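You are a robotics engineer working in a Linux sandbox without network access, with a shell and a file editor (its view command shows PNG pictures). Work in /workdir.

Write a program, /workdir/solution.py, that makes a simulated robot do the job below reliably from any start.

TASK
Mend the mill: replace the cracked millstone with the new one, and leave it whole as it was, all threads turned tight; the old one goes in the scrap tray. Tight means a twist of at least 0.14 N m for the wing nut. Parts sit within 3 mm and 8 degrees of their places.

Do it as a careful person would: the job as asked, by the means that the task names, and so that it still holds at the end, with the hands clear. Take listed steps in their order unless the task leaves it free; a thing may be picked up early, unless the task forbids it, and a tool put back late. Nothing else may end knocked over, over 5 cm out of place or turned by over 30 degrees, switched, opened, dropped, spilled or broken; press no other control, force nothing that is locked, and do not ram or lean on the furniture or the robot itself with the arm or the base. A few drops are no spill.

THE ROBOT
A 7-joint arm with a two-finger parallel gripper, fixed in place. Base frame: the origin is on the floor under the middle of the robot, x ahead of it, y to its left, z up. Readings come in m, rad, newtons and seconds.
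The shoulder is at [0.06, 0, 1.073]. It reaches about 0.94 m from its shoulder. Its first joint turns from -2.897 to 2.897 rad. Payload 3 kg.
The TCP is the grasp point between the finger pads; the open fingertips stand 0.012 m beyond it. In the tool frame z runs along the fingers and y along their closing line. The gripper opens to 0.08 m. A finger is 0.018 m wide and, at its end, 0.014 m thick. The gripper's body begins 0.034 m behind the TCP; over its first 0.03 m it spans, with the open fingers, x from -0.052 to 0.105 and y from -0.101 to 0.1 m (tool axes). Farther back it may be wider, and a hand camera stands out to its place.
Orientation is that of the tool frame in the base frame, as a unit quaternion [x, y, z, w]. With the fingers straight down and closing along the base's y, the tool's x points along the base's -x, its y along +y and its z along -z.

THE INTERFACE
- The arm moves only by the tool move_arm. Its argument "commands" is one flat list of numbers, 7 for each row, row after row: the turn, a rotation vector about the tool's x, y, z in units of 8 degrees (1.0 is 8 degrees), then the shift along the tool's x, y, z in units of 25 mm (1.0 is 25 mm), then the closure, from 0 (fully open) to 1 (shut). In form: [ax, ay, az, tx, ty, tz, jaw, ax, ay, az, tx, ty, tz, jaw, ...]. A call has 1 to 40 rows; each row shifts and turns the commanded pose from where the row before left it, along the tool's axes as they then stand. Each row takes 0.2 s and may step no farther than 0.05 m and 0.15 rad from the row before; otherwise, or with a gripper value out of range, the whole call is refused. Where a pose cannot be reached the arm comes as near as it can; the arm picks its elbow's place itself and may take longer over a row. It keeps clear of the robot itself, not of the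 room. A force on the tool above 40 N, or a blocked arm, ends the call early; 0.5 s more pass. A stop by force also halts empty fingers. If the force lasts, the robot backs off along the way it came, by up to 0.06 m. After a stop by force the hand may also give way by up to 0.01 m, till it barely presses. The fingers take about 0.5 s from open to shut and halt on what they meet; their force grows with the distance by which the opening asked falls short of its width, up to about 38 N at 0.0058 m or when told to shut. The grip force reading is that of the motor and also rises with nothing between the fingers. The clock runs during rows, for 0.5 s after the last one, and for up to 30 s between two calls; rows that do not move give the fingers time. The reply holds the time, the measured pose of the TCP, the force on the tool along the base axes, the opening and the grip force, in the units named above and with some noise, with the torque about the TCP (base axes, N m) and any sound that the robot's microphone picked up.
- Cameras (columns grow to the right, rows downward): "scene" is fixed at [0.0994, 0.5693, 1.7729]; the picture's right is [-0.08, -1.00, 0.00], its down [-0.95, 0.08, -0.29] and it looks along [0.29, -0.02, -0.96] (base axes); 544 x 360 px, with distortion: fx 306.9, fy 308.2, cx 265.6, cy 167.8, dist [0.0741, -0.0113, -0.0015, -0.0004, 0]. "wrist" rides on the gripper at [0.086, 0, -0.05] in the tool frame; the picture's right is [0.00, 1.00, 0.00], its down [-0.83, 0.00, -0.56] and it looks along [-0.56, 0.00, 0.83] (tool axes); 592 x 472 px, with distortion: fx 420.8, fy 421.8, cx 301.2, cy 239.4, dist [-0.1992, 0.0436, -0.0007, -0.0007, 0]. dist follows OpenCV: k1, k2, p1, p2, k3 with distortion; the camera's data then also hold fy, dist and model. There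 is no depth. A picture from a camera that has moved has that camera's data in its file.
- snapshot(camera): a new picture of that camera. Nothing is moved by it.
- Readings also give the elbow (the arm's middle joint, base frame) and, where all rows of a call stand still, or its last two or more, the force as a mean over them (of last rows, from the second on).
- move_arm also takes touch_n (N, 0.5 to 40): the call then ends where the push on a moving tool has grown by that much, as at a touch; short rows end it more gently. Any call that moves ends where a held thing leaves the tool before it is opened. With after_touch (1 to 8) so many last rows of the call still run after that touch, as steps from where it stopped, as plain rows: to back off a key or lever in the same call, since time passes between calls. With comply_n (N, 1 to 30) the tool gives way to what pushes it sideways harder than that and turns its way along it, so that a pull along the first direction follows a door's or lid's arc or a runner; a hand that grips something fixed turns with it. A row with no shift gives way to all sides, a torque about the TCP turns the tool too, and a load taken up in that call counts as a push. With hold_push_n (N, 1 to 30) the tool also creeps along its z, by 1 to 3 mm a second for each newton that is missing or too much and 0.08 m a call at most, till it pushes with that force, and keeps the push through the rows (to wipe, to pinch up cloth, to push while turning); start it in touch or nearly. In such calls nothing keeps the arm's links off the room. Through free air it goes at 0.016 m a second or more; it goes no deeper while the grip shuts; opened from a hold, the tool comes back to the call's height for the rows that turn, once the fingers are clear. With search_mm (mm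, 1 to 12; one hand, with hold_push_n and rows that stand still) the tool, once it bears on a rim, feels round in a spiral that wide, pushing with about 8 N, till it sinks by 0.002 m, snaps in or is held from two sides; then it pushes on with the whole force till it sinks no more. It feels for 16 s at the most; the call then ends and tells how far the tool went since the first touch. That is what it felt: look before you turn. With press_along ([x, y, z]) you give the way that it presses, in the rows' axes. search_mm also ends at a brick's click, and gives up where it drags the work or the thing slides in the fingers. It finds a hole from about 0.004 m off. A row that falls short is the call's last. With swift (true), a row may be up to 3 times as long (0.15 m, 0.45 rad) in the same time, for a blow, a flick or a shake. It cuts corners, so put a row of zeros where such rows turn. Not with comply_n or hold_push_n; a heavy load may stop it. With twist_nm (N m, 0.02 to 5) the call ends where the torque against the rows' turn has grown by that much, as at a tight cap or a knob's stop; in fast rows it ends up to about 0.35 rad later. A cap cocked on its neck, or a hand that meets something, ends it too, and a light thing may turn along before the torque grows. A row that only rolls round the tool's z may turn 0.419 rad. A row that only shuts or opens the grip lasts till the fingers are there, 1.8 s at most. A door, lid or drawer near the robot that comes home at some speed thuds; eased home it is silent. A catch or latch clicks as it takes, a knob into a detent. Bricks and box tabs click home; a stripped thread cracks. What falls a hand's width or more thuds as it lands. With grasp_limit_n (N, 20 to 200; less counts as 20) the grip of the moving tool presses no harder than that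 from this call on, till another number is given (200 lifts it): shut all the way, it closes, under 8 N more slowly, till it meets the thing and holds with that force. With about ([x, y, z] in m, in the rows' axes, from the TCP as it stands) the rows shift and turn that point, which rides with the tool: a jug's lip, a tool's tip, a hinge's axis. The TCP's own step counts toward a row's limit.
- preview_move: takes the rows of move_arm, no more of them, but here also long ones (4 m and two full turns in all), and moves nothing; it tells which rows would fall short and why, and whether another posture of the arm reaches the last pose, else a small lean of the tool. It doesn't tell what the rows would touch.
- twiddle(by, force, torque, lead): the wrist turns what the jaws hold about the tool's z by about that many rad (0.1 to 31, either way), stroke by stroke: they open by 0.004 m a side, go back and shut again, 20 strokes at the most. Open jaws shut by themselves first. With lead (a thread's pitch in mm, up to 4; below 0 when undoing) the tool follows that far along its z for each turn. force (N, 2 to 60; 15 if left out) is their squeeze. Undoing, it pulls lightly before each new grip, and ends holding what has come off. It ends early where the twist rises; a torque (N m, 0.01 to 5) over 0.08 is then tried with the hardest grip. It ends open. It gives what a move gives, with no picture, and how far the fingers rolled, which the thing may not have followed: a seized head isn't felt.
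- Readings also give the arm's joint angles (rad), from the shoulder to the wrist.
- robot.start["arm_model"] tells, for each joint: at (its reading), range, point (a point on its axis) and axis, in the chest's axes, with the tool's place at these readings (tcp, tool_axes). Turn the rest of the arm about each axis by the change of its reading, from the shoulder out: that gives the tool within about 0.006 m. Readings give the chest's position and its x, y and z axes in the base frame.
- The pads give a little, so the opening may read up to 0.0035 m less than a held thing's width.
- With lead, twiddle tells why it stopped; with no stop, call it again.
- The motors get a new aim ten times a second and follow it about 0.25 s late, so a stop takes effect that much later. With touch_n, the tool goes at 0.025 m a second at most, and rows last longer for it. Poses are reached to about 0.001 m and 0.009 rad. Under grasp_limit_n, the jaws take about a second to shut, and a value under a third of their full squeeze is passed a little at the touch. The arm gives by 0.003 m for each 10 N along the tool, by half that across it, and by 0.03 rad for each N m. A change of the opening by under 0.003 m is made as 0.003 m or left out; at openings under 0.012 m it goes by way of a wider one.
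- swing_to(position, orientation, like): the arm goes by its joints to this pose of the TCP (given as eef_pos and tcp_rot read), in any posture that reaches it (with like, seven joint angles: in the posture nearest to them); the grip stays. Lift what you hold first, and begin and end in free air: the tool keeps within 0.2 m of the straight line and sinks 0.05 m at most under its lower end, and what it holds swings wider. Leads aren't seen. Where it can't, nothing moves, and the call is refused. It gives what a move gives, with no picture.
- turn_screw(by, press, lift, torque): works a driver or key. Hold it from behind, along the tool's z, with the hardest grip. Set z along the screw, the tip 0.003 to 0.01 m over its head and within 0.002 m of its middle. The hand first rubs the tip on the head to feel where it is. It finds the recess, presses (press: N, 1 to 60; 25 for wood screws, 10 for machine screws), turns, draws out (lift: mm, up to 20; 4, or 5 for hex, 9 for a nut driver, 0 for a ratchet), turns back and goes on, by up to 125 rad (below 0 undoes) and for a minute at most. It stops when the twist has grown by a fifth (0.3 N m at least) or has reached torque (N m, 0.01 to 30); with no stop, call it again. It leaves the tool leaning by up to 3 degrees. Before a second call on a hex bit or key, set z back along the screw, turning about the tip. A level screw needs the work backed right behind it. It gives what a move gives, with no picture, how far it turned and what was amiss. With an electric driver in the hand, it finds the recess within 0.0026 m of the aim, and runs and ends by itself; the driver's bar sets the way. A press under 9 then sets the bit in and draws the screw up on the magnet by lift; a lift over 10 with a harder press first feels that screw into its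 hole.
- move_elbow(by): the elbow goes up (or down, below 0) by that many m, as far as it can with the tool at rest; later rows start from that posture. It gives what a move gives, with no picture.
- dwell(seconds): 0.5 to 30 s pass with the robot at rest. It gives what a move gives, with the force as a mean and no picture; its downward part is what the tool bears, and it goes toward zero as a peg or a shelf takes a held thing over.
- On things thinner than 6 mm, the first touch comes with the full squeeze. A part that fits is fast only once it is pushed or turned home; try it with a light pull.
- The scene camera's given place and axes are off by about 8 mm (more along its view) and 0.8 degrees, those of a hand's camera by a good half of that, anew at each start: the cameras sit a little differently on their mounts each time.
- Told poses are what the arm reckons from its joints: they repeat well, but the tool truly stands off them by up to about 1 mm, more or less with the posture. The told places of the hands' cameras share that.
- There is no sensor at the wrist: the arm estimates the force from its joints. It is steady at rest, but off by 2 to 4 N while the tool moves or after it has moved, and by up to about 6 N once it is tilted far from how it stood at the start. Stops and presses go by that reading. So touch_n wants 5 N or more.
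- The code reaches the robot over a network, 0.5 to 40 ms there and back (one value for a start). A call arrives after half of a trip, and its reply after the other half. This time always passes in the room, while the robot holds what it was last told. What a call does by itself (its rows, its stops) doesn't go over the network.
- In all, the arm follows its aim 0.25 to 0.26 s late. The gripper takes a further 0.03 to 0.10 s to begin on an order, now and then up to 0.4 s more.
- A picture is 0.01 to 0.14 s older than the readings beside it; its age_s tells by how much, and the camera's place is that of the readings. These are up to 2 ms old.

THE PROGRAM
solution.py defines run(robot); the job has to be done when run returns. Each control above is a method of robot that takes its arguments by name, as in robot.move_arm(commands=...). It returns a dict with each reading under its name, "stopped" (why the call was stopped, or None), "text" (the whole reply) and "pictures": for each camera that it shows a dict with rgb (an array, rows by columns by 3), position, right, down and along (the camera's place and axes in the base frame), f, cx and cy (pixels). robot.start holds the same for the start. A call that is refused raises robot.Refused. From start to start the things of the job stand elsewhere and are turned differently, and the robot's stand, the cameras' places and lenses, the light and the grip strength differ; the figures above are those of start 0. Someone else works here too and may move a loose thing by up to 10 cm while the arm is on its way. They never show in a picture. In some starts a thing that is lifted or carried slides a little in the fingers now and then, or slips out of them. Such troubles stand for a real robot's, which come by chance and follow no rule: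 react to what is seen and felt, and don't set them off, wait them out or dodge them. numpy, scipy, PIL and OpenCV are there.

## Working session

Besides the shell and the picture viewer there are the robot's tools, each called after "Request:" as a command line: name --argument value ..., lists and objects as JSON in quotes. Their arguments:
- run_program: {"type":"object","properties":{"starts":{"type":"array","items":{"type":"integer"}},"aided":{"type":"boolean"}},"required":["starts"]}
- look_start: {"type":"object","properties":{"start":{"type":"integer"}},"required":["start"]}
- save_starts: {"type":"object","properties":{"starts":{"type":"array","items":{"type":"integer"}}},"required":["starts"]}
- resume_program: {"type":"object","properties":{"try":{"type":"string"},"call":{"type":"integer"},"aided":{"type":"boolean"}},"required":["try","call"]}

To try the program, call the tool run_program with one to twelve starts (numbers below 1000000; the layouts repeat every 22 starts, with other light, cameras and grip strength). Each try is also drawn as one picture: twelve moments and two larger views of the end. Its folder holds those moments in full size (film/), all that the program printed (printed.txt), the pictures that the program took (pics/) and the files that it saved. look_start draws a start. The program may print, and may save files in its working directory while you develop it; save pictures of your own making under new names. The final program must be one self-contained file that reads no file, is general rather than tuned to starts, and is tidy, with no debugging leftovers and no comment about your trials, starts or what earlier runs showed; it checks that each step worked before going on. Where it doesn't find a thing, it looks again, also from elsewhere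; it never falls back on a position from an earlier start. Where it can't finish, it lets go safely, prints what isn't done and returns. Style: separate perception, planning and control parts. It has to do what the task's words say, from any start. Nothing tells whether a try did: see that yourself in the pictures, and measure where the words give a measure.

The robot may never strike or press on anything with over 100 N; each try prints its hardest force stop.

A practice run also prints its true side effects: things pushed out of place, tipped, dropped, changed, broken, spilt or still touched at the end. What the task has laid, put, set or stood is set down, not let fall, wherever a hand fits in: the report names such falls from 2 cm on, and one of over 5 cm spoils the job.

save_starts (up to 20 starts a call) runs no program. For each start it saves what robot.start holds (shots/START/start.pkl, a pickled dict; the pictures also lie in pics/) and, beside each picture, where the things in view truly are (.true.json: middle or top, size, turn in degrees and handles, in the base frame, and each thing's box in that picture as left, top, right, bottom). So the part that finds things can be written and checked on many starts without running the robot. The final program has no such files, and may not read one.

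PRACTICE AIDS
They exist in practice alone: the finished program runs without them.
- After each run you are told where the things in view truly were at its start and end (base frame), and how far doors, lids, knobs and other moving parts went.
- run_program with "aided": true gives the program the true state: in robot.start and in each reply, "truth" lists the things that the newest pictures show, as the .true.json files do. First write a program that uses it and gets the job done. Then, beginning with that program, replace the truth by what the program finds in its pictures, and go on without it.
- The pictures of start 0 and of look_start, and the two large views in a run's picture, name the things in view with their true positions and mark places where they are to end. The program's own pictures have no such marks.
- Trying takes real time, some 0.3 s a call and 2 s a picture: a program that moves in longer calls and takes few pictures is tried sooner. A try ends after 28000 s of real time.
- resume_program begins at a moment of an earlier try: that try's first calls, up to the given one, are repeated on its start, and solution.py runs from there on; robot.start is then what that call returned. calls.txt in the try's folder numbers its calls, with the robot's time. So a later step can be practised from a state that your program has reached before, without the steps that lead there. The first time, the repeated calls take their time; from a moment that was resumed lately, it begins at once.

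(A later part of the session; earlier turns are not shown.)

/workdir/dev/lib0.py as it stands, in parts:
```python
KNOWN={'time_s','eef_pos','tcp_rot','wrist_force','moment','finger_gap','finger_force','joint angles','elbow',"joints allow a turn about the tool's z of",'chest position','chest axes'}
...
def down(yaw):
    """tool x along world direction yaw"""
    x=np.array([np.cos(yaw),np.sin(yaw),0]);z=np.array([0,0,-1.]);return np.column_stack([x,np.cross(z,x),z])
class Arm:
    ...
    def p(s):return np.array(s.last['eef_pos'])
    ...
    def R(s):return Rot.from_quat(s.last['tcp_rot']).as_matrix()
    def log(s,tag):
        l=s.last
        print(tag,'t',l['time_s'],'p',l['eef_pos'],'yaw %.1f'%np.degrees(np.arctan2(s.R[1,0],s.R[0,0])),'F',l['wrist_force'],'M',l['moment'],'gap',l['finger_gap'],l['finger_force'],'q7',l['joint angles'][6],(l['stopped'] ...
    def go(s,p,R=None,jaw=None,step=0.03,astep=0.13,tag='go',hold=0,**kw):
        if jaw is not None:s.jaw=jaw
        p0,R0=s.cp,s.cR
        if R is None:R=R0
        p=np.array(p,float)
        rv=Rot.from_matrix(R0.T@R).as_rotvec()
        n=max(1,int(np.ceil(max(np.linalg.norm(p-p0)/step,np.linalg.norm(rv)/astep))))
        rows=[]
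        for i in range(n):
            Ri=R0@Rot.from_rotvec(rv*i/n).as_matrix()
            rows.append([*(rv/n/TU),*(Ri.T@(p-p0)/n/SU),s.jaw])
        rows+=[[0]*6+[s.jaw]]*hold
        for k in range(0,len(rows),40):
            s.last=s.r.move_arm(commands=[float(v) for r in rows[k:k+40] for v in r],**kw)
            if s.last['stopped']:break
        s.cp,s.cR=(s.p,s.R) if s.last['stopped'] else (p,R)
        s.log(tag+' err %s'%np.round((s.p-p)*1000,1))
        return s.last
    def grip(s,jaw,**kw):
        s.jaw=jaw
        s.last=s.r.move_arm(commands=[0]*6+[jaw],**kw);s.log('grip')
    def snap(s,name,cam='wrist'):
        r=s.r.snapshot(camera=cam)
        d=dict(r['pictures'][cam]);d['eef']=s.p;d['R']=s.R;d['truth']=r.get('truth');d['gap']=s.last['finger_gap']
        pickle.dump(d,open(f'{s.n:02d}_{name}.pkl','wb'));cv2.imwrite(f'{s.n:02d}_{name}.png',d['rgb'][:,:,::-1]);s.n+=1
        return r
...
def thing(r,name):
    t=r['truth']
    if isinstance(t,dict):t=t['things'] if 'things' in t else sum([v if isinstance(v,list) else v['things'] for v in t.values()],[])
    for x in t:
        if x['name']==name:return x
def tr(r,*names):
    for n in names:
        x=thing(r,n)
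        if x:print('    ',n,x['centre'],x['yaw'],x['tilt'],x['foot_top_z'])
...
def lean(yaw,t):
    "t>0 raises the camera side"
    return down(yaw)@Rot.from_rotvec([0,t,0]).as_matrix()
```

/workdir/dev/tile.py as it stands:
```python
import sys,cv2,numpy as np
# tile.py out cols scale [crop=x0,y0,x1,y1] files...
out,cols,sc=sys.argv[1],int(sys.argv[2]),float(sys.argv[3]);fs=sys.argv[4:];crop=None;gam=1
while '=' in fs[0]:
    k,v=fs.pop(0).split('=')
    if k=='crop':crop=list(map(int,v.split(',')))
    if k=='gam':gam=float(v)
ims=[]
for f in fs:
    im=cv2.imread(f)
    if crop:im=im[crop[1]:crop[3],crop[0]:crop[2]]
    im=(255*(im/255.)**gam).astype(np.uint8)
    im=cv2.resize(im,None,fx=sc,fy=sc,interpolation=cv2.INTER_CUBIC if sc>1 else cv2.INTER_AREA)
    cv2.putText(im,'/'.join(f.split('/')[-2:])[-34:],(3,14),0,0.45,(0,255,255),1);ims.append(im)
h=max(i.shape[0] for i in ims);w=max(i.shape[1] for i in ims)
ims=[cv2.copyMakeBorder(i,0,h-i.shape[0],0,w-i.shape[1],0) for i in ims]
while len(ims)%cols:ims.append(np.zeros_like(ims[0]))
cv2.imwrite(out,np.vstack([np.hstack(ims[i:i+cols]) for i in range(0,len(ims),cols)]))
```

View /workdir/dev/a.png

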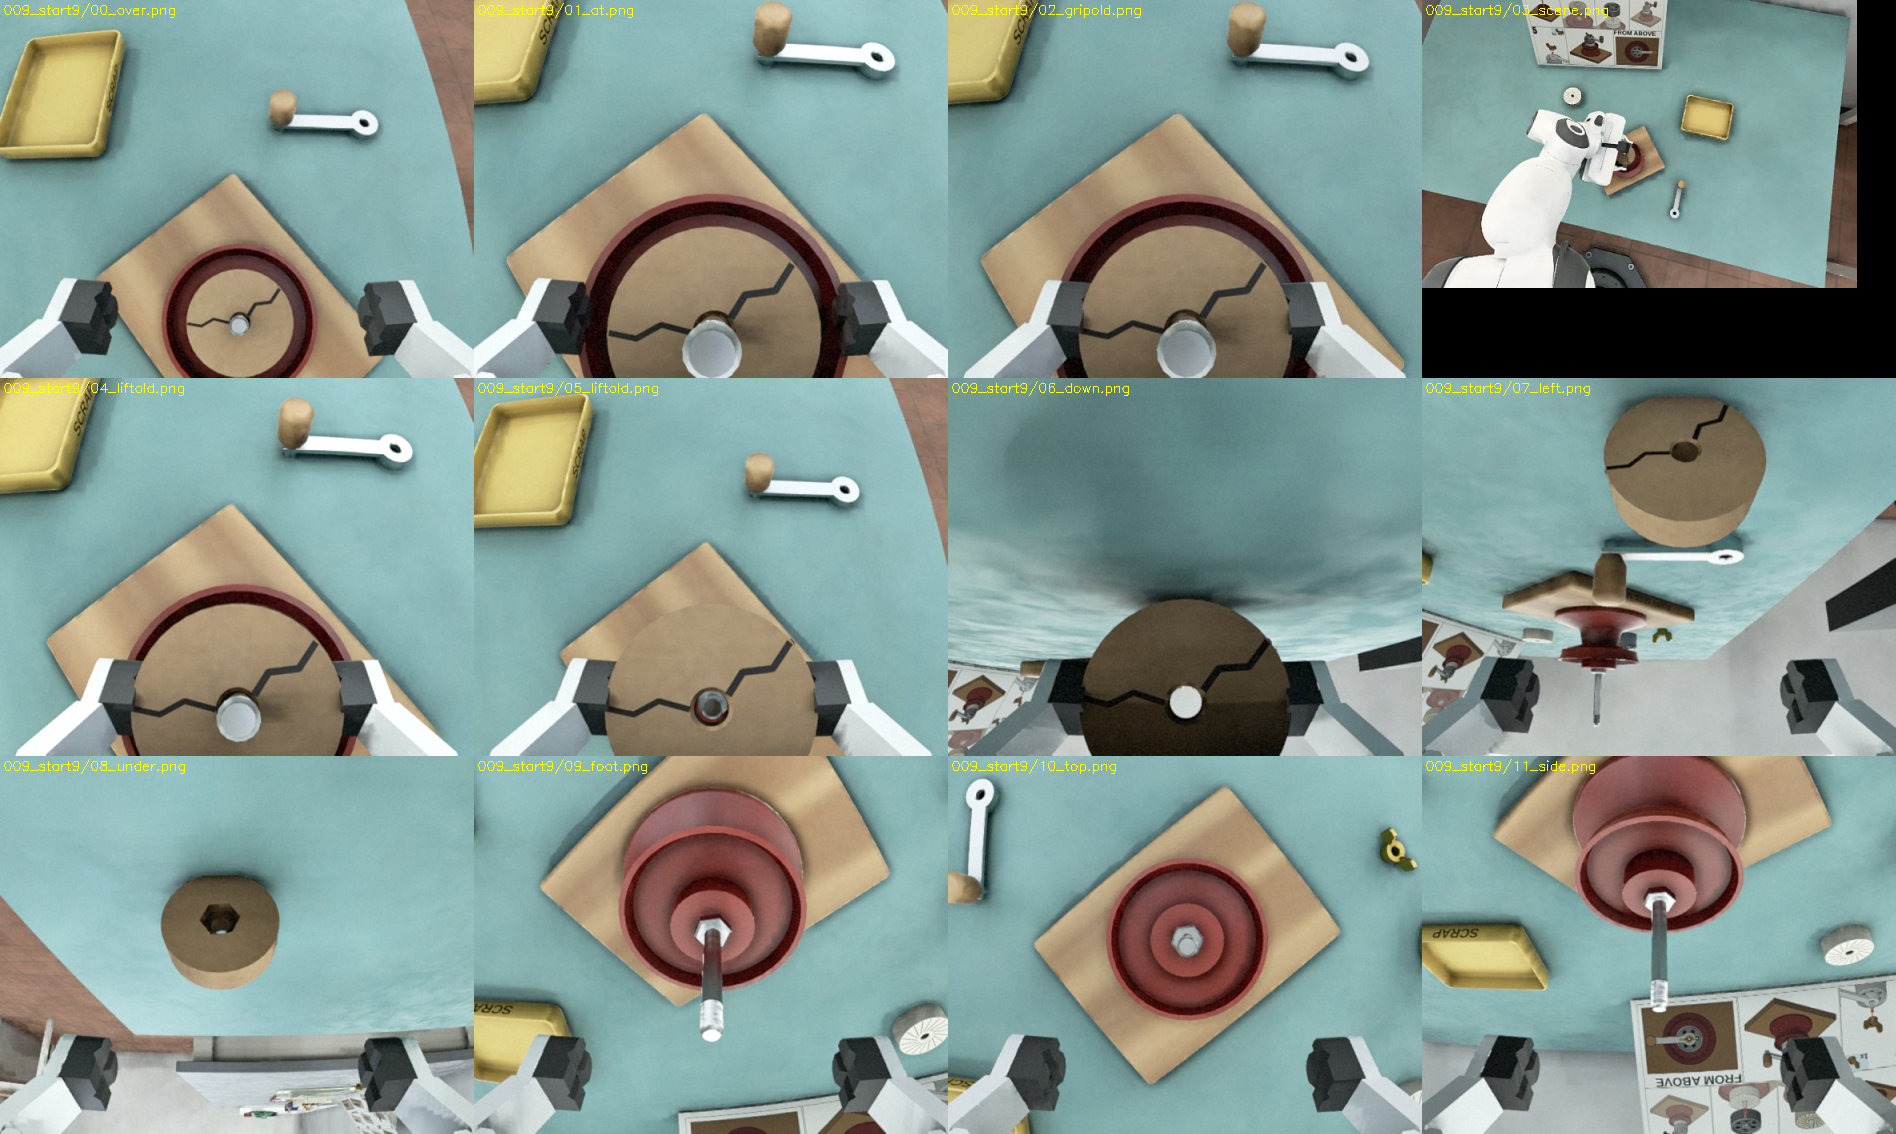

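Request:
save_starts --starts '[22,23,24,25,26,27,28,29,30,31,32,33,34,35,36,37,38,39,40,41]'

```text
shots/22: start.pkl, pics/000_scene.true.json, pics/000_wrist.true.json
shots/23: start.pkl, pics/000_scene.true.json, pics/000_wrist.true.json
shots/24: start.pkl, pics/000_scene.true.json, pics/000_wrist.true.json
shots/25: start.pkl, pics/000_scene.true.json, pics/000_wrist.true.json
shots/26: start.pkl, pics/000_scene.true.json, pics/000_wrist.true.json
shots/27: start.pkl, pics/000_scene.true.json, pics/000_wrist.true.json
shots/28: start.pkl, pics/000_scene.true.json, pics/000_wrist.true.json
shots/29: start.pkl, pics/000_scene.true.json, pics/000_wrist.true.json
shots/30: start.pkl, pics/000_scene.true.json, pics/000_wrist.true.json
shots/31: start.pkl, pics/000_scene.true.json, pics/000_wrist.true.json
shots/32: start.pkl, pics/000_scene.true.json, pics/000_wrist.true.json
shots/33: start.pkl, pics/000_scene.true.json, pics/000_wrist.true.json
shots/34: start.pkl, pics/000_scene.true.json, pics/000_wrist.true.json
shots/35: start.pkl, pics/000_scene.true.json, pics/000_wrist.true.json
shots/36: start.pkl, pics/000_scene.true.json, pics/000_wrist.true.json
shots/37: start.pkl, pics/000_scene.true.json, pics/000_wrist.true.json
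shots/38: start.pkl, pics/000_scene.true.json, pics/000_wrist.true.json
shots/39: start.pkl, pics/000_scene.true.json, pics/000_wrist.true.json
shots/40: start.pkl, pics/000_scene.true.json, pics/000_wrist.true.json
shots/41: start.pkl, pics/000_scene.true.json, pics/000_wrist.true.json
```

```bash
cd /workdir; cat > dev/ortho.py <<'E'
import pickle,json,numpy as np,cv2
def proj(p,X):
    d=X-p['position'];x=d@p['right'];y=d@p['down'];z=d@p['along'];x/=z;y/=z
    k1,k2,p1,p2,k3=p['dist'];r=x*x+y*y;s=1+k1*r+k2*r*r
    return p['f']*(x*s+2*p1*x*y+p2*(r+2*x*x))+p['cx'],p['fy']*(y*s+p1*(r+2*y*y)+2*p2*x*y)+p['cy']
ims=[];fs=[]
for s in range(20):
    d=pickle.load(open(f'shots/{s}/start.pkl','rb'));p=d['pictures']['scene']
    xs=np.arange(1.3,-0.1,-0.004);ys=np.arange(1.05,-0.55,-0.004)
    X=np.stack([*np.meshgrid(xs,ys,indexing='ij'),np.full((len(xs),len(ys)),0.74)],-1)
    u,v=proj(p,X);im=cv2.remap(p['rgb'],u.astype('f4'),v.astype('f4'),1)
    for r in (0.4,0.6,0.8):cv2.circle(im,(int(1.05/0.004),int(1.24/0.004)),int(r/0.004),(255,0,0),1)
    cv2.putText(im,str(s),(5,20),0,0.7,(255,0,0),2);ims.append(im)
    fs.append(d['pictures']['wrist']['rgb'][330:472,0:592])
    d2=pickle.load(open(f'shots/{s+22}/start.pkl','rb'))
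    t=json.load(open(f'shots/{s+22}/pics/000_scene.true.json'))['things']
    print(s,d['chest position'],d2['chest position'],d2['eef_pos'],t[0]['centre'],t[0]['yaw'],t[1]['centre'],d2['pictures']['wrist']['f'],d2['pictures']['wrist']['dist'][0])
cv2.imwrite('dev/a.png',np.vstack([np.hstack(ims[i:i+5]) for i in range(0,20,5)])[:,:,::-1])
cv2.imwrite('dev/b.png',np.vstack([np.hstack(fs[i:i+3]) for i in range(0,18,3)])[:,:,::-1])
E
python3 dev/ortho.py
```

```text
0 [0.0, -0.0001, 1.0731] [-0.0001, -0.0, 1.0732] [-0.0573, 0.4786, 1.0569] [0.405, 0.573, 0.815] -33.0 [0.168, 0.645, 0.75] 420.8 -0.1992
1 [-0.0001, 0.0001, 1.073] [0.0, 0.0001, 1.073] [0.2384, 0.413, 1.0483] [0.588, 0.545, 0.815] -70.0 [0.417, 0.471, 0.75] 420.8 -0.1992
2 [-0.0001, -0.0, 1.073] [-0.0001, 0.0001, 1.0731] [0.456, -0.1093, 1.0536] [0.691, -0.045, 0.815] -23.0 [0.6, 0.109, 0.75] 420.8 -0.1992
3 [0.0, 0.0002, 1.073] [0.0, 0.0001, 1.0731] [0.4192, 0.0348, 1.0803] [0.5, 0.505, 0.815] 19.0 [0.226, 0.505, 0.75] 420.8 -0.1992
4 [0.0001, 0.0, 1.073] [-0.0001, -0.0, 1.073] [0.0575, 0.387, 1.1015] [0.454, 0.696, 0.815] -26.0 [0.52, 0.505, 0.75] 420.8 -0.1992
5 [-0.0002, 0.0001, 1.0731] [0.0001, -0.0001, 1.0729] [0.4976, -0.1394, 1.1067] [0.741, 0.37, 0.815] -78.0 [0.555, 0.643, 0.75] 420.8 -0.1992
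6 [-0.0001, -0.0002, 1.0731] [-0.0, -0.0001, 1.073] [0.5375, -0.1231, 1.0947] [0.765, 0.05, 0.815] -89.0 [0.564, 0.172, 0.75] 420.8 -0.1992
7 [-0.0001, 0.0001, 1.0733] [-0.0001, 0.0001, 1.0731] [0.3462, -0.2337, 1.0502] [0.659, -0.001, 0.815] -128.0 [0.853, 0.246, 0.75] 420.8 -0.1992
8 [0.0001, 0.0001, 1.0729] [-0.0001, 0.0001, 1.0728] [0.4982, -0.0371, 1.0883] [0.765, -0.109, 0.815] -87.0 [0.481, 0.23, 0.75] 420.8 -0.1992
9 [-0.0, -0.0001, 1.0731] [-0.0, 0.0001, 1.073] [0.3864, 0.293, 1.0736] [0.577, -0.018, 0.815] -51.0 [0.742, 0.202, 0.75] 420.8 -0.1992
10 [-0.0, 0.0001, 1.073] [0.0, 0.0001, 1.0732] [0.0593, 0.3717, 1.1197] [0.497, 0.44, 0.815] -54.0 [0.49, 0.715, 0.75] 420.8 -0.1992
11 [0.0001, 0.0001, 1.0729] [0.0, -0.0001, 1.0729] [0.4278, 0.1739, 1.0812] [0.548, -0.055, 0.815] -85.0 [0.647, 0.105, 0.75] 420.8 -0.1992
12 [0.0001, 0.0001, 1.073] [0.0, 0.0, 1.0728] [0.4263, -0.0624, 1.1001] [0.624, -0.007, 0.815] -73.0 [0.58, 0.202, 0.75] 420.8 -0.1992
13 [-0.0001, -0.0001, 1.073] [-0.0001, 0.0, 1.0731] [0.4175, 0.0477, 1.0926] [0.519, 0.456, 0.815] -66.0 [0.318, 0.696, 0.75] 420.8 -0.1992
14 [0.0001, -0.0, 1.0729] [-0.0001, -0.0001, 1.0728] [0.1032, 0.406, 1.1503] [0.528, 0.572, 0.815] -76.0 [0.303, 0.519, 0.75] 420.8 -0.1992
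15 [-0.0001, 0.0, 1.073] [-0.0001, -0.0001, 1.0731] [0.5027, -0.0262, 1.1263] [0.614, 0.548, 0.815] -31.0 [0.415, 0.669, 0.75] 420.8 -0.1992
16 [-0.0, 0.0001, 1.073] [-0.0002, 0.0, 1.073] [0.2197, 0.3335, 1.0536] [0.551, 0.528, 0.815] -69.0 [0.304, 0.677, 0.75] 420.8 -0.1992
17 [0.0001, -0.0001, 1.0731] [0.0, 0.0, 1.073] [0.449, 0.2644, 1.1082] [0.626, 0.089, 0.815] -106.0 [0.491, 0.271, 0.75] 420.8 -0.1992
18 [-0.0, 0.0001, 1.0731] [0.0, 0.0001, 1.0727] [0.3787, 0.3851, 1.0977] [0.758, 0.057, 0.815] -93.0 [0.575, 0.21, 0.75] 420.8 -0.1992
19 [0.0001, -0.0, 1.0728] [0.0001, 0.0001, 1.0728] [0.5292, -0.109, 1.1462] [0.589, 0.002, 0.815] -21.0 [0.539, 0.226, 0.75] 420.8 -0.1992
```

View /workdir/dev/a.png

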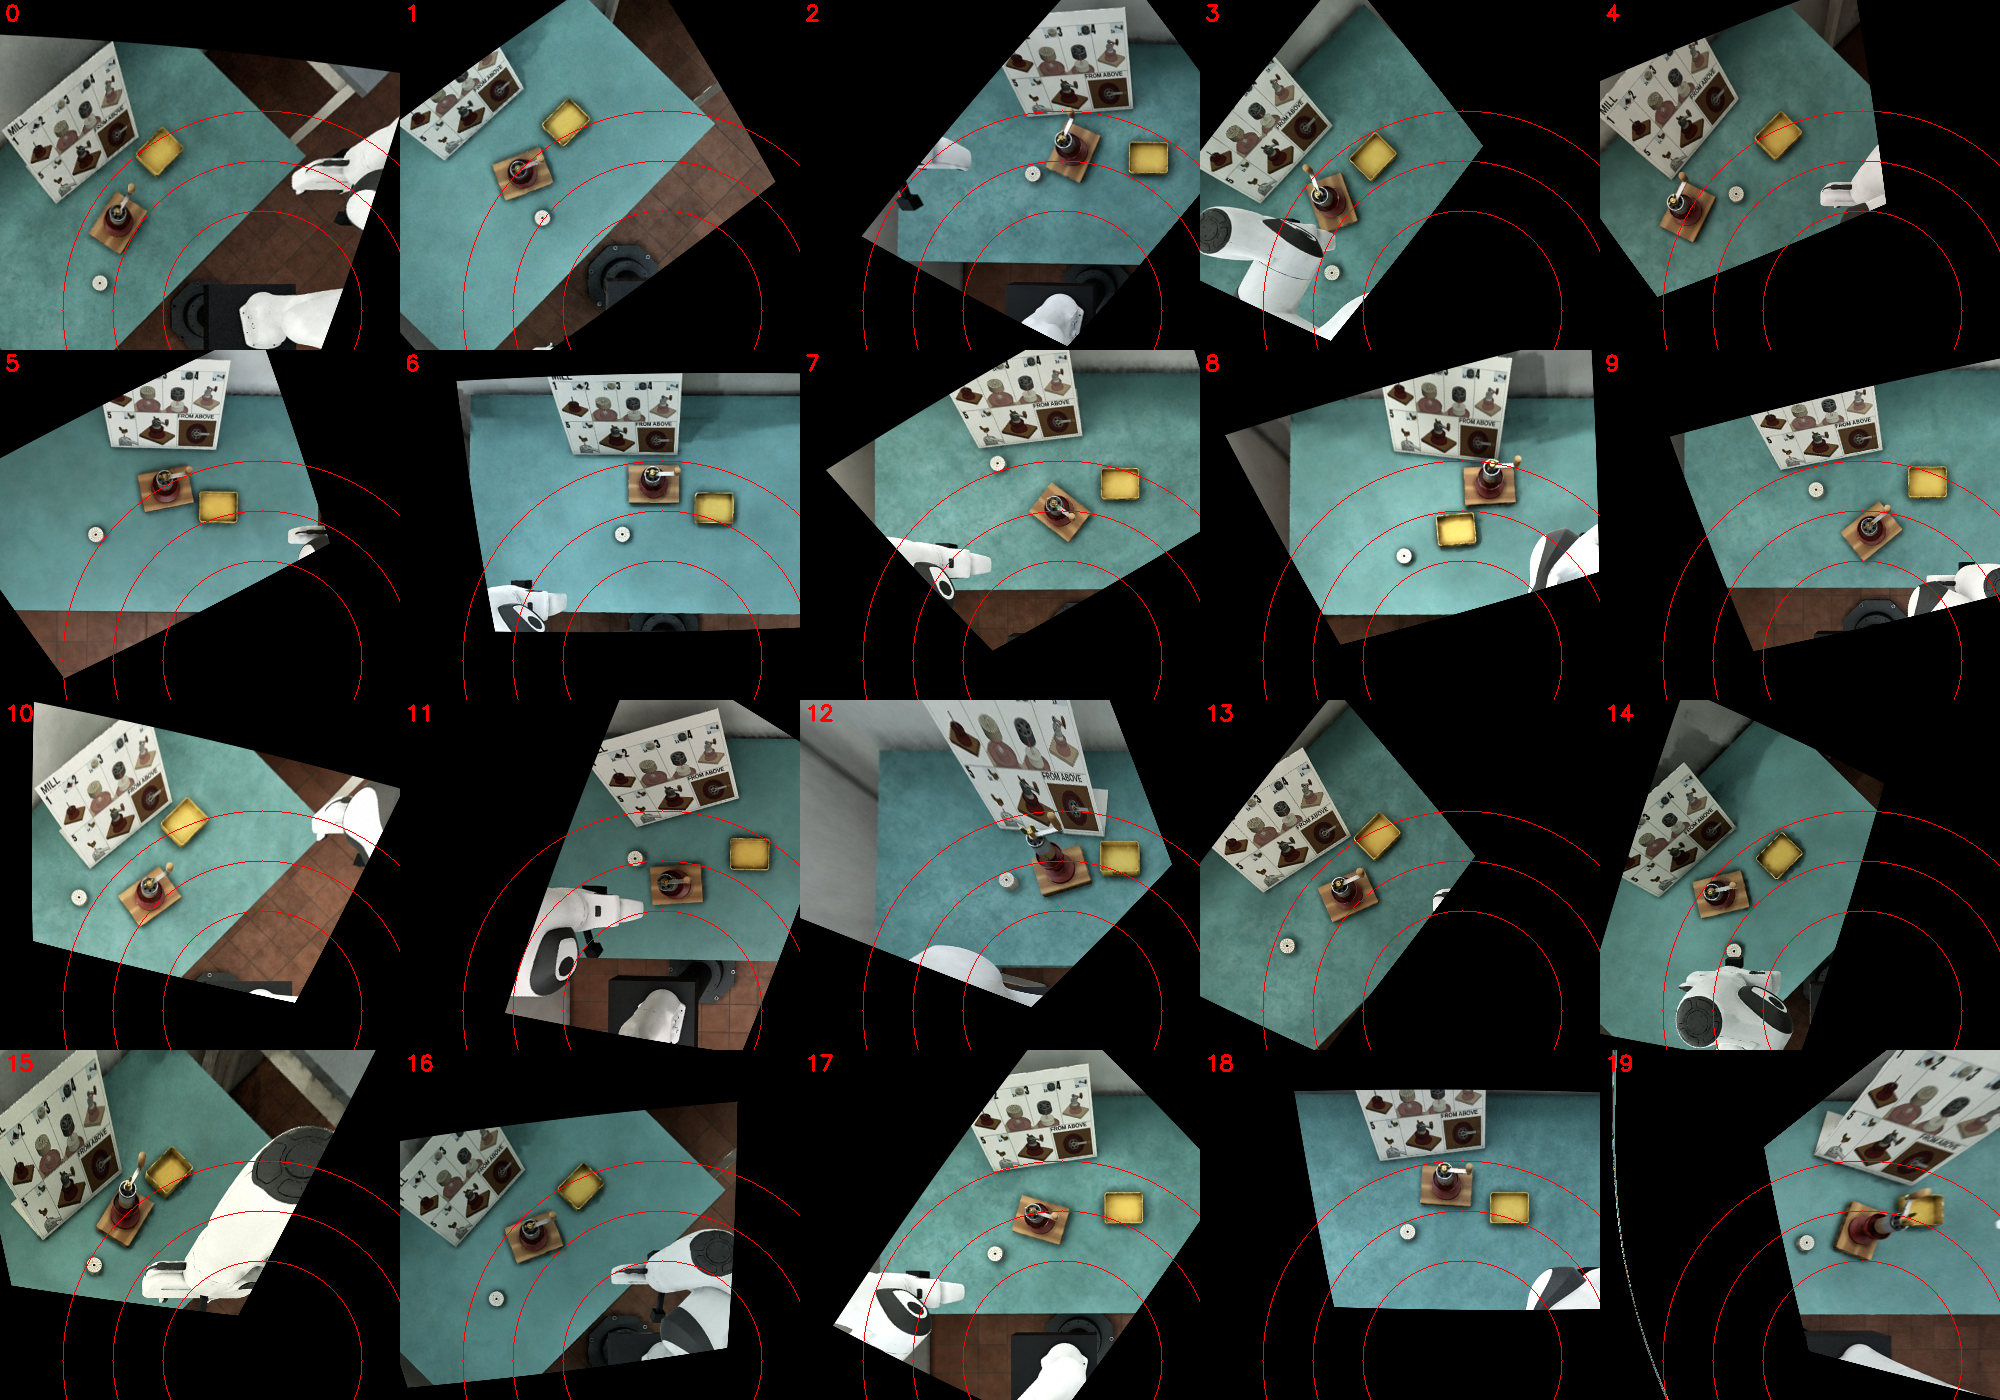

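View /workdir/dev/b.png

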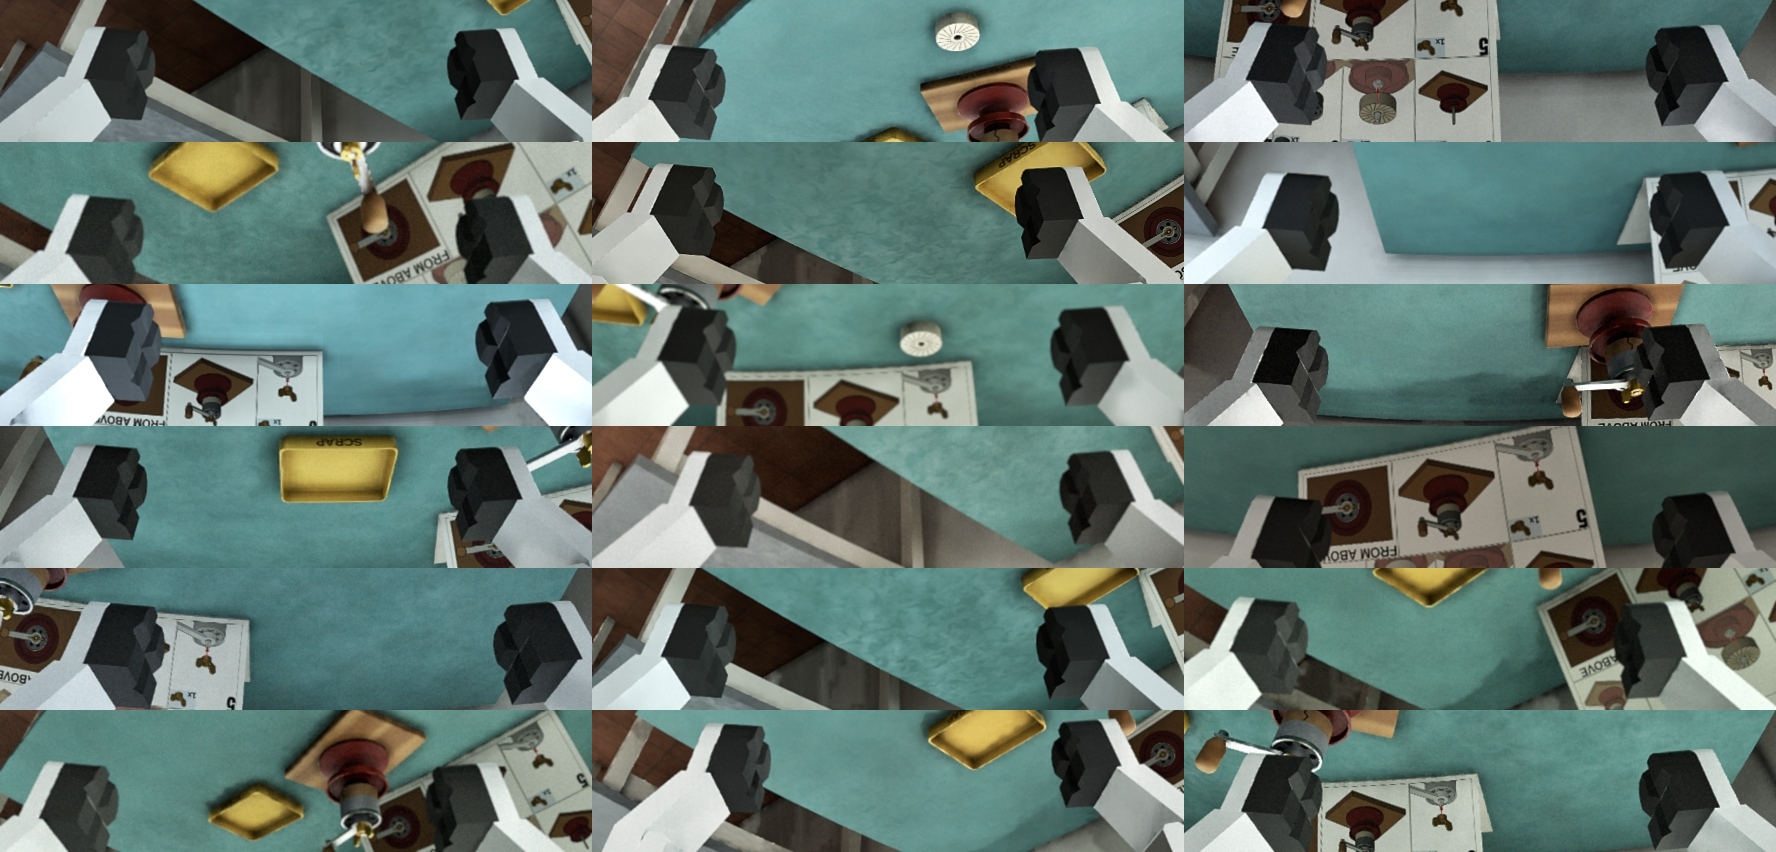

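```bash
cd /workdir; cat > dev/kin0.py <<'E'
import pickle,json,numpy as np,sys
sys.path.insert(0,'dev')
from lib0 import *
class Kin:
    def __init__(s,start):
        m=start['arm_model'];c=np.array(start['chest position'])
        s.q0=np.array(m['at']);s.lo,s.hi=np.array(m['range']).T
        s.pt=np.array(m['point'])+c;s.ax=np.array(m['axis']);s.ax/=np.linalg.norm(s.ax,axis=1)[:,None]
        s.tcp=np.array(m['tcp'])+c;s.R=np.array(m['tool_axes']).T
    def fk(s,q):
        Rs=Rot.from_rotvec(s.ax*(q-s.q0)[:,None]).as_matrix();R=np.eye(3);t=np.zeros(3);P=[];A=[]
        for i in range(7):
            P.append(R@s.pt[i]+t);A.append(R@s.ax[i]);t=R@(s.pt[i]-Rs[i]@s.pt[i])+t;R=R@Rs[i]
        return R@s.tcp+t,R@s.R,np.array(P),np.array(A)
    def ik(s,p,R,q,n=40):
        q=q.copy()
        for i in range(n):
            t,Rc,P,A=s.fk(q);e=np.r_[p-t,0.3*Rot.from_matrix(R@Rc.T).as_rotvec()]
            J=np.vstack([np.cross(A,t-P).T,0.3*A.T]);Ji=J.T@np.linalg.inv(J@J.T+1e-4*np.eye(6))
            g=np.clip(0.5-(q-s.lo),0,1)-np.clip(0.5-(s.hi-q),0,1);g[2]-=0.1*q[2]
            d=Ji@e+(np.eye(7)-Ji@J)@g*(0.5 if i<n-5 else 0)
            q=np.clip(q+d*min(1,0.3/max(abs(d).max(),1e-9)),s.lo,s.hi)
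        return q,np.linalg.norm(e)
if __name__=='__main__':
    st=pickle.load(open('shots/0/start.pkl','rb'));k=Kin(st)
    for tilt in (0,20,45,55):
      for r,z in ((0.42,0.757),(0.49,0.835),(0.6,0.835),(0.78,0.835),(0.78,0.92),(0.6,0.757),(0.83,0.757)):
        out=[]
        for y in range(30,400,20):
            p=np.array([0.06+r,0,z]);q=np.array([0,0.3,0,2,0,0.8,np.radians(180-y)]);q=np.clip(q,k.lo,k.hi)
            for t in np.linspace(0,tilt,4):q,e=k.ik(p,lean(np.radians(y),np.radians(t)),q,20)
            mg=np.minimum(q-k.lo,k.hi-q)
            out.append('   x ' if e>1e-3 else '%2d/%d '%(min(99,mg.min()*57),mg.argmin()+1))
        print(tilt,r,z,''.join(out))
      print('             ',''.join('%4d '%y for y in range(30,400,20)))
E
python3 dev/kin0.py
```

```text
0 0.42 0.757 17/7 25/7 25/4 24/4 24/4 24/4 24/4 24/4 24/4 24/4 24/4 24/4 24/4 24/4 24/4 24/4 24/4 24/4 26/4 
0 0.49 0.835 14/7 20/7 22/7 28/7 34/4 34/4 34/4 34/4 34/4 34/4 34/4 34/4 34/4 34/4 34/4 34/4 34/4 25/7 21/7 
0 0.6 0.835  8/7 19/7 23/7 28/7 48/7 57/4 57/4 57/4 57/4 57/4 57/4 57/4 57/4 57/4 57/4 57/4 38/7 26/7 21/7 
0 0.78 0.835    x  5/7 19/7 28/7 38/2 38/2 38/2 38/2 38/2 38/2 38/2 38/2 38/2 38/2 38/2 38/2 38/2 24/7 13/7 
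0 0.78 0.92    x  5/7 18/7 28/7 44/2 44/2 44/2 44/2 44/2 44/2 44/2 44/2 44/2 44/2 44/2 44/2 38/7 23/7 12/7 
0 0.6 0.757  9/7 21/7 26/7 28/7 48/7 59/2 59/2 59/2 59/2 59/2 59/2 59/2 59/2 59/2 59/2 58/7 38/7 27/7 24/7 
0 0.83 0.757    x    x    x    x    x    x    x    x    x    x    x    x    x    x    x    x    x    x    x 
                30   50   70   90  110  130  150  170  190  210  230  250  270  290  310  330  350  370  390 
20 0.42 0.757 32/4 30/4 28/4 27/4 30/4 33/4 36/4 37/4 37/4 36/4 33/4 30/4 27/4 22/4 19/4 13/6  7/6  7/6 10/6 
20 0.49 0.835 33/4 32/4 34/4 37/4 41/4 45/4 47/4 49/4 49/4 48/4 45/4 41/4 37/4 33/4 31/4 28/4 24/4 24/4 27/7 
20 0.6 0.835 23/7 33/7 42/7 52/7 64/4 63/2 62/2 61/2 61/2 62/2 63/2 64/4 59/4 54/4 50/4 42/6 37/6 27/7 25/7 
20 0.78 0.835  5/7 20/7 29/7 35/2 20/4    x    x    x    x    x    x    x 35/2 41/2 45/2 47/2 43/7 26/7 17/7 
20 0.78 0.92  3/7 17/7 27/7 38/7    x    x    x    x    x    x    x    x 42/2 49/2 53/2 55/2 42/7 25/7 16/7 
20 0.6 0.757 32/7 41/7 46/7 53/7 56/2 54/2 53/2 52/2 52/2 53/2 54/2 56/2 57/2 54/6 43/6 34/6 29/6 28/7 27/7 
20 0.83 0.757    x  7/7    x    x    x    x    x    x    x    x    x    x    x    x 20/2    x    x    x    x 
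                30   50   70   90  110  130  150  170  190  210  230  250  270  290  310  330  350  370  390 
45 0.42 0.757 25/4 28/4 31/4 34/4 41/4 48/4 54/4 57/4 57/4 54/4 48/4 41/4 34/4 23/4 14/6    x    x    x    x 
45 0.49 0.835 31/4 33/4 37/4 44/4 52/4 61/4 63/2 61/2 61/2 63/2 61/4 52/4 44/4 37/4 33/4  3/6    x    x    x 
45 0.6 0.835 47/5 52/4 57/4 62/2 57/2 50/2 45/2 41/2 41/2 45/2 50/2 57/2 62/2 56/4 51/4 13/6    x    x  9/6 
45 0.78 0.835 41/7 46/2 40/2 26/2    x    x    x    x    x    x    x    x 26/2 39/2 43/2 35/6 21/6 21/6 21/7 
45 0.78 0.92 33/7 40/7 44/7 35/2    x    x    x    x    x    x    x    x 35/2 48/2 54/2 42/6 27/6 27/6 21/7 
45 0.6 0.757 38/5 57/4 56/2 51/2 47/2 41/2 36/2 32/2 32/2 36/2 41/2 47/2 51/2 50/2 30/6  8/6    x    x  2/6 
45 0.83 0.757    x    x    x    x    x    x    x    x    x    x    x    x    x    x    x    x    x    x    x 
                30   50   70   90  110  130  150  170  190  210  230  250  270  290  310  330  350  370  390 
55 0.42 0.757 22/4 27/4 32/4 37/4 47/4 55/4 56/2 54/2 54/2 56/2 55/4 47/4 37/4 25/4 18/6    x    x    x    x 
55 0.49 0.835 28/4 32/4 38/4 47/4 57/4 61/2 57/2 54/2 54/2 57/2 61/2 57/4 47/4 38/4 32/4    x    x    x    x 
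55 0.6 0.835 36/5 51/4 58/4 58/2 52/2 43/2 34/2 23/2 23/2 34/2 43/2 52/2 58/2 57/4 51/4  6/6    x    x    x 
55 0.78 0.835 47/2 46/2 38/2 15/2    x    x    x    x    x    x    x    x 14/2 37/2 40/2 26/6  8/6  7/6 20/2 
55 0.78 0.92 51/7 52/7 47/2 30/2    x    x    x    x    x    x    x    x 29/2 47/2 52/2 32/6 13/6 13/6 23/7 
55 0.6 0.757 30/5 57/4 53/2 47/2 42/2 34/2 24/2    x    x 24/2 34/2 42/2 47/2 45/2 24/2  3/6    x    x    x 
55 0.83 0.757    x    x    x    x    x    x    x    x    x    x    x    x    x    x    x    x    x    x    x 
                30   50   70   90  110  130  150  170  190  210  230  250  270  290  310  330  350  370  390 
```

```bash
cd /workdir; tail -1 runs/009_start9/calls.txt; python3 - <<'E'
s=open('dev/lib0.py').read()
s=s.replace("s.cp,s.cR=(s.p,s.R) if s.last['stopped'] else (p,R)","s.cp,s.cR=(s.p,s.R) if s.last['stopped'] else ((p+s.p)/2,R)")
s=s.replace("not in KNOWN and","not in KNOWN and not x.startswith('mean') and")
open('dev/lib0.py','w').write(s)
E
cat dev/lib0.py > solution.py; cat >> solution.py <<'E'
D=np.radians
def run(robot):
    a=Arm(robot)
    m=np.array([0.577,-0.018,0.0]);n=np.array([0.742,0.203,0])
    a.go([0.62,0.1,0.98],down(D(120)))
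    a.go(n+Z*0.95,lean(D(85),D(45)));print(a.last['joint angles'],a.last['elbow'])
    a.go(n+Z*0.81,touch_n=8);r=a.snap('overnew');print(thing(r,'seed mill leaflet'))
    a.go(n+Z*0.77,step=0.01,touch_n=6);a.go(n+Z*0.745,step=0.002,touch_n=5)
    a.go([*n[:2],a.p[2]+0.0012]);a.snap('atnew')
    a.grip(1);r=a.snap('gripnew');tr(r,'new millstone')
    a.go(n+Z*0.94);r=a.snap('liftnew');tr(r,'new millstone')
    a.go(m+Z*0.94,lean(D(60),D(45)));r=a.snap('over');tr(r,'new millstone')
    a.go(m+Z*0.915,hold=3);r=a.snap('over');tr(r,'new millstone')
    a.go(m+Z*0.83,step=0.004,touch_n=6);r=a.snap('on');tr(r,'new millstone')
    z=a.p[2]
    a.go(m+Z*(z-0.002),hold=2)
    for y in range(64,125,4):
        a.go(m+Z*(z-0.002),lean(D(y),D(45)),tag='turn%d'%y,hold=1);tr(a.snap('t'),'new millstone')
        if a.last['wrist_force'][2]<2.5 and a.p[2]<z-0.0012:break
    a.go(m+Z*0.83,step=0.002,touch_n=6);r=a.snap('seat');tr(r,'new millstone')
    a.grip(0);a.go(m+Z*0.94);r=a.snap('left');tr(r,'new millstone','seed mill foot')
E
```

```text
189 239.2 s move_arm
```

Request:
resume_program --try "009_start9" --call 189 --aided true

```text
start 9: the program ran to its end; ended at 283 s after 56 calls; force stops 1, the hardest at 41 N; side effects: none; picture: runs/011_start9/film.png
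truly, at the start (base frame, m): seed mill foot middle [0.577, -0.018, 0.815], turned -51.0 degrees; new millstone middle [0.742, 0.203, 0.75], turned 59.0 degrees; runner stone middle [0.577, -0.018, 0.856], turned -51.0 degrees; mill crank middle [0.604, -0.05, 0.887], turned -51.0 degrees; wing nut middle [0.577, -0.018, 0.888], turned -51.0 degrees; cracked millstone middle [0.577, -0.018, 0.832], turned -51.0 degrees; scrap tray top [0.77, -0.24, 0.744], turned -90.0 degrees
truly, at the end (base frame, m): seed mill foot middle [0.577, -0.018, 0.815], turned -51.0 degrees; new millstone middle [0.714, 0.113, 0.75], turned 45.0 degrees; runner stone middle [0.58, 0.221, 0.754], turned -49.0 degrees; mill crank middle [0.494, -0.199, 0.764], turned 0.0 degrees; wing nut middle [0.501, 0.16, 0.752], turned 37.0 degrees; cracked millstone middle [0.492, -0.326, 0.768], turned 0.0 degrees; scrap tray middle [0.77, -0.24, 0.752], turned -90.0 degrees; seed mill leaflet middle [0.961, 0.162, 0.873], turned -79.0 degrees
in row 2: the force on the tool  stops so far: 1, the hardest at 41 N
     new millstone [0.714, 0.113, 0.75] 45.0 0 [0.74, 0.76]
turn100 err [0.4 2.1 1.9] t 273.6 p [0.5774, -0.0159, 0.9029] yaw 100.3 F [-0.8, 7.9, 9.1] M [-0.13, -0.03, -0.12] gap 0.0 0.0 q7 0.675  stops so far: 1, the hardest at 41 N
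     new millstone [0.714, 0.113, 0.75] 45.0 0 [0.74, 0.76]
turn104 err [0.4 2.1 1.9] t 274.6 p [0.5774, -0.0159, 0.9029] yaw 104.5 F [-2.0, 9.7, 13.7] M [0.01, -0.15, 0.0] gap 0.0 0.0 q7 0.646  stops so far: 1, the hardest at 41 N
     new millstone [0.714, 0.113, 0.75] 45.0 0 [0.74, 0.76]
turn108 err [0.2 2.2 1.8] t 275.6 p [0.5772, -0.0158, 0.9028] yaw 108.4 F [-2.2, 13.0, 16.0] M [0.07, -0.13, -0.02] gap 0.0 0.1 q7 0.625  stops so far: 1, the hardest at 41 N
     new millstone [0.714, 0.113, 0.75] 45.0 0 [0.74, 0.76]
turn112 err [-0.3  2.3  2. ] t 276.5 p [0.5767, -0.0157, 0.903] yaw 112.3 F [-5.2, 16.5, 18.8] M [0.01, -0.06, -0.1] gap 0.0 0.1 q7 0.6  stops so far: 1, the hardest at 41 N
     new millstone [0.714, 0.113, 0.75] 45.0 0 [0.74, 0.76]
turn116 err [-0.4  2.3  1.9] t 277.5 p [0.5766, -0.0157, 0.9029] yaw 117.0 F [-5.0, 17.9, 21.6] M [0.15, 0.12, -0.01] gap 0.0 0.0 q7 0.565  stops so far: 1, the hardest at 41 N
     new millstone [0.714, 0.113, 0.75] 45.0 0 [0.74, 0.76]
turn120 err [-0.4  2.3  1.9] t 278.4 p [0.5766, -0.0157, 0.9029] yaw 120.6 F [-6.5, 17.5, 21.8] M [0.22, 0.07, -0.14] gap 0.0 0.0 q7 0.541  stops so far: 1, the hardest at 41 N
     new millstone [0.714, 0.113, 0.75] 45.0 0 [0.74, 0.76]
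turn124 err [-0.5  2.4  1.9] t 279.4 p [0.5765, -0.0156, 0.9029] yaw 124.7 F [-9.4, 22.8, 24.6] M [0.3, -0.02, -0.09] gap 0.0 0.0 q7 0.517  stops so far: 1, the hardest at 41 N
     new millstone [0.714, 0.113, 0.75] 45.0 0 [0.74, 0.76]
go err [ 0.   2.3 73.3] t 280.5 p [0.577, -0.0157, 0.9033] yaw 124.7 F [-3.5, 4.2, 5.3] M [-0.08, 0.0, 0.04] gap 0.0 0.0 q7 0.517 stopped in row 3: the force on the tool  stops so far: 1, the hardest at 41 N
     new millstone [0.714, 0.113, 0.75] 45.0 0 [0.74, 0.76]
grip t 282.5 p [0.5768, -0.0159, 0.9031] yaw 124.6 F [-2.1, 1.0, -0.2] M [-0.12, -0.03, 0.04] gap 0.0797 0.1 q7 0.517  stops so far: 1, the hardest at 41 N
go err [ 0.2 -1.2 -0.9] t 283.4 p [0.5772, -0.0192, 0.9391] yaw 124.7 F [-3.4, 0.5, -0.2] M [-0.01, -0.15, -0.19] gap 0.0797 0.0 q7 0.543  stops so far: 1, the hardest at 41 N
     new millstone [0.714, 0.113, 0.75] 45.0 0 [0.74, 0.76]
     seed mill foot [0.577, -0.018, 0.815] -51.0 0 [0.74, 0.89]
```

```bash
cd /workdir; R=runs/010_start9; head -24 $R/printed.txt | cut -c1-150
```

```text
head: cannot open 'runs/010_start9/printed.txt' for reading: No such file or directory
```

```bash
cd /workdir; ls runs; R=runs/011_start9; head -19 $R/printed.txt | cut -c1-170
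```

```text
002_start1
003_start9
004_start9
005_start9
006_start9
007_start9
008_start9
009_start9
011_start9
go err [ 1.   0.  -0.8] t 241.6 p [0.621, 0.1, 0.9792] yaw 120.0 F [-1.7, 0.2, 0.5] M [0.05, -0.37, 0.11] gap 0.0799 0.1 q7 1.222 
go err [ 0.5  0.3 -0.6] t 243.8 p [0.7425, 0.2033, 0.9494] yaw 84.7 F [-1.4, 1.5, 0.7] M [-0.29, -0.14, -0.05] gap 0.0799 0.0 q7 1.234 
[0.009, 0.592, 0.171, 1.655, 0.888, 0.922, 1.234] [0.304, 0.0159, 1.2899]
go err [-0.3  0.2 -0.2] t 249.9 p [0.7417, 0.2032, 0.8098] yaw 84.9 F [0.0, 1.4, -0.5] M [-0.15, 0.1, 0.13] gap 0.0799 0.1 q7 1.054 
{'name': 'seed mill leaflet', 'centre': [0.961, 0.162, 0.873], 'size': [0.42, 0.193, 0.265], 'yaw': -79.0, 'tilt': 0, 'foot_top_z': [0.74, 1.005]}
go err [-0.2  0.5  0. ] t 252.1 p [0.7418, 0.2035, 0.77] yaw 84.9 F [-2.0, 0.8, -0.3] M [-0.21, -0.08, -0.04] gap 0.0799 0.1 q7 1.014 
go err [ 0.  -0.5 19.1] t 253.8 p [0.742, 0.2025, 0.7641] yaw 84.9 F [-0.2, 1.5, 3.3] M [-0.35, -0.13, 0.03] gap 0.0799 0.1 q7 1.011 stopped in row 6: the force on the to
go err [-0.2  0.3 -0.3] t 254.5 p [0.7418, 0.2033, 0.765] yaw 84.9 F [-1.6, -0.4, -0.7] M [0.05, -0.1, -0.16] gap 0.0799 0.1 q7 1.011 
grip t 255.7 p [0.7419, 0.2033, 0.765] yaw 84.9 F [-1.6, -0.4, -0.7] M [0.04, -0.1, -0.15] gap 0.0 22.5 q7 1.011 
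     new millstone [0.714, 0.113, 0.75] 45.0 0 [0.74, 0.76]
go err [-0.4 -1.1 -0.1] t 257.4 p [0.7416, 0.2019, 0.9399] yaw 84.8 F [-3.3, 2.2, -1.0] M [-0.14, -0.29, -0.22] gap 0.0 23.0 q7 1.22 
     new millstone [0.714, 0.113, 0.75] 45.0 0 [0.74, 0.76]
go err [-1.1 -0.5 -1.1] t 260.0 p [0.5759, -0.0185, 0.9389] yaw 59.7 F [0.0, 0.9, -1.4] M [-0.18, -0.34, -0.04] gap 0.0 23.2 q7 0.923 
     new millstone [0.714, 0.113, 0.75] 45.0 0 [0.74, 0.76]
go err [ 0.6  0.5 -0.6] t 261.4 p [0.5776, -0.0175, 0.9144] yaw 59.8 F [-1.4, 1.4, -0.3] M [-0.23, -0.2, -0.07] gap 0.0 22.5 q7 0.864 
     new millstone [0.714, 0.113, 0.75] 45.0 0 [0.74, 0.76]
go err [ 1.5  2.  73. ] t 263.0 p [0.5785, -0.016, 0.903] yaw 60.1 F [-0.1, 4.8, 0.8] M [-0.02, -0.21, -0.19] gap 0.0 22.5 q7 0.833 stopped in row 5: the force on the too
     new millstone [0.714, 0.113, 0.75] 45.0 0 [0.74, 0.76]
go err [0.7 1.7 2.3] t 264.1 p [0.5777, -0.0163, 0.9033] yaw 60.1 F [4.0, 9.7, 5.4] M [-0.14, -0.2, -0.21] gap 0.0 22.4 q7 0.826 
```

```bash
cd /workdir; R=runs/011_start9; python3 dev/tile.py dev/a.png 3 0.7 $R/0[01]*.png $R/film.png; cat dev/lib0.py > solution.py; cat >> solution.py <<'E'
D=np.radians
def run(robot):
    a=Arm(robot)
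    n=np.array([0.56,0.33,0])
    a.go(n+Z*1.0,down(D(110)))
    for jaw in (0,0.8):
      for t in (0,25,45,55,-20):
        a.go(n+Z*0.83,lean(D(110),D(t)),jaw=jaw,tag='hover%d'%t)
        a.go(n+Z*0.775,step=0.01,touch_n=10)
        a.go(n+Z*0.735,step=0.002,touch_n=10,tag='TOUCH%d'%t)
        a.go(n+Z*0.83)
E
```

```text
(no output)
```

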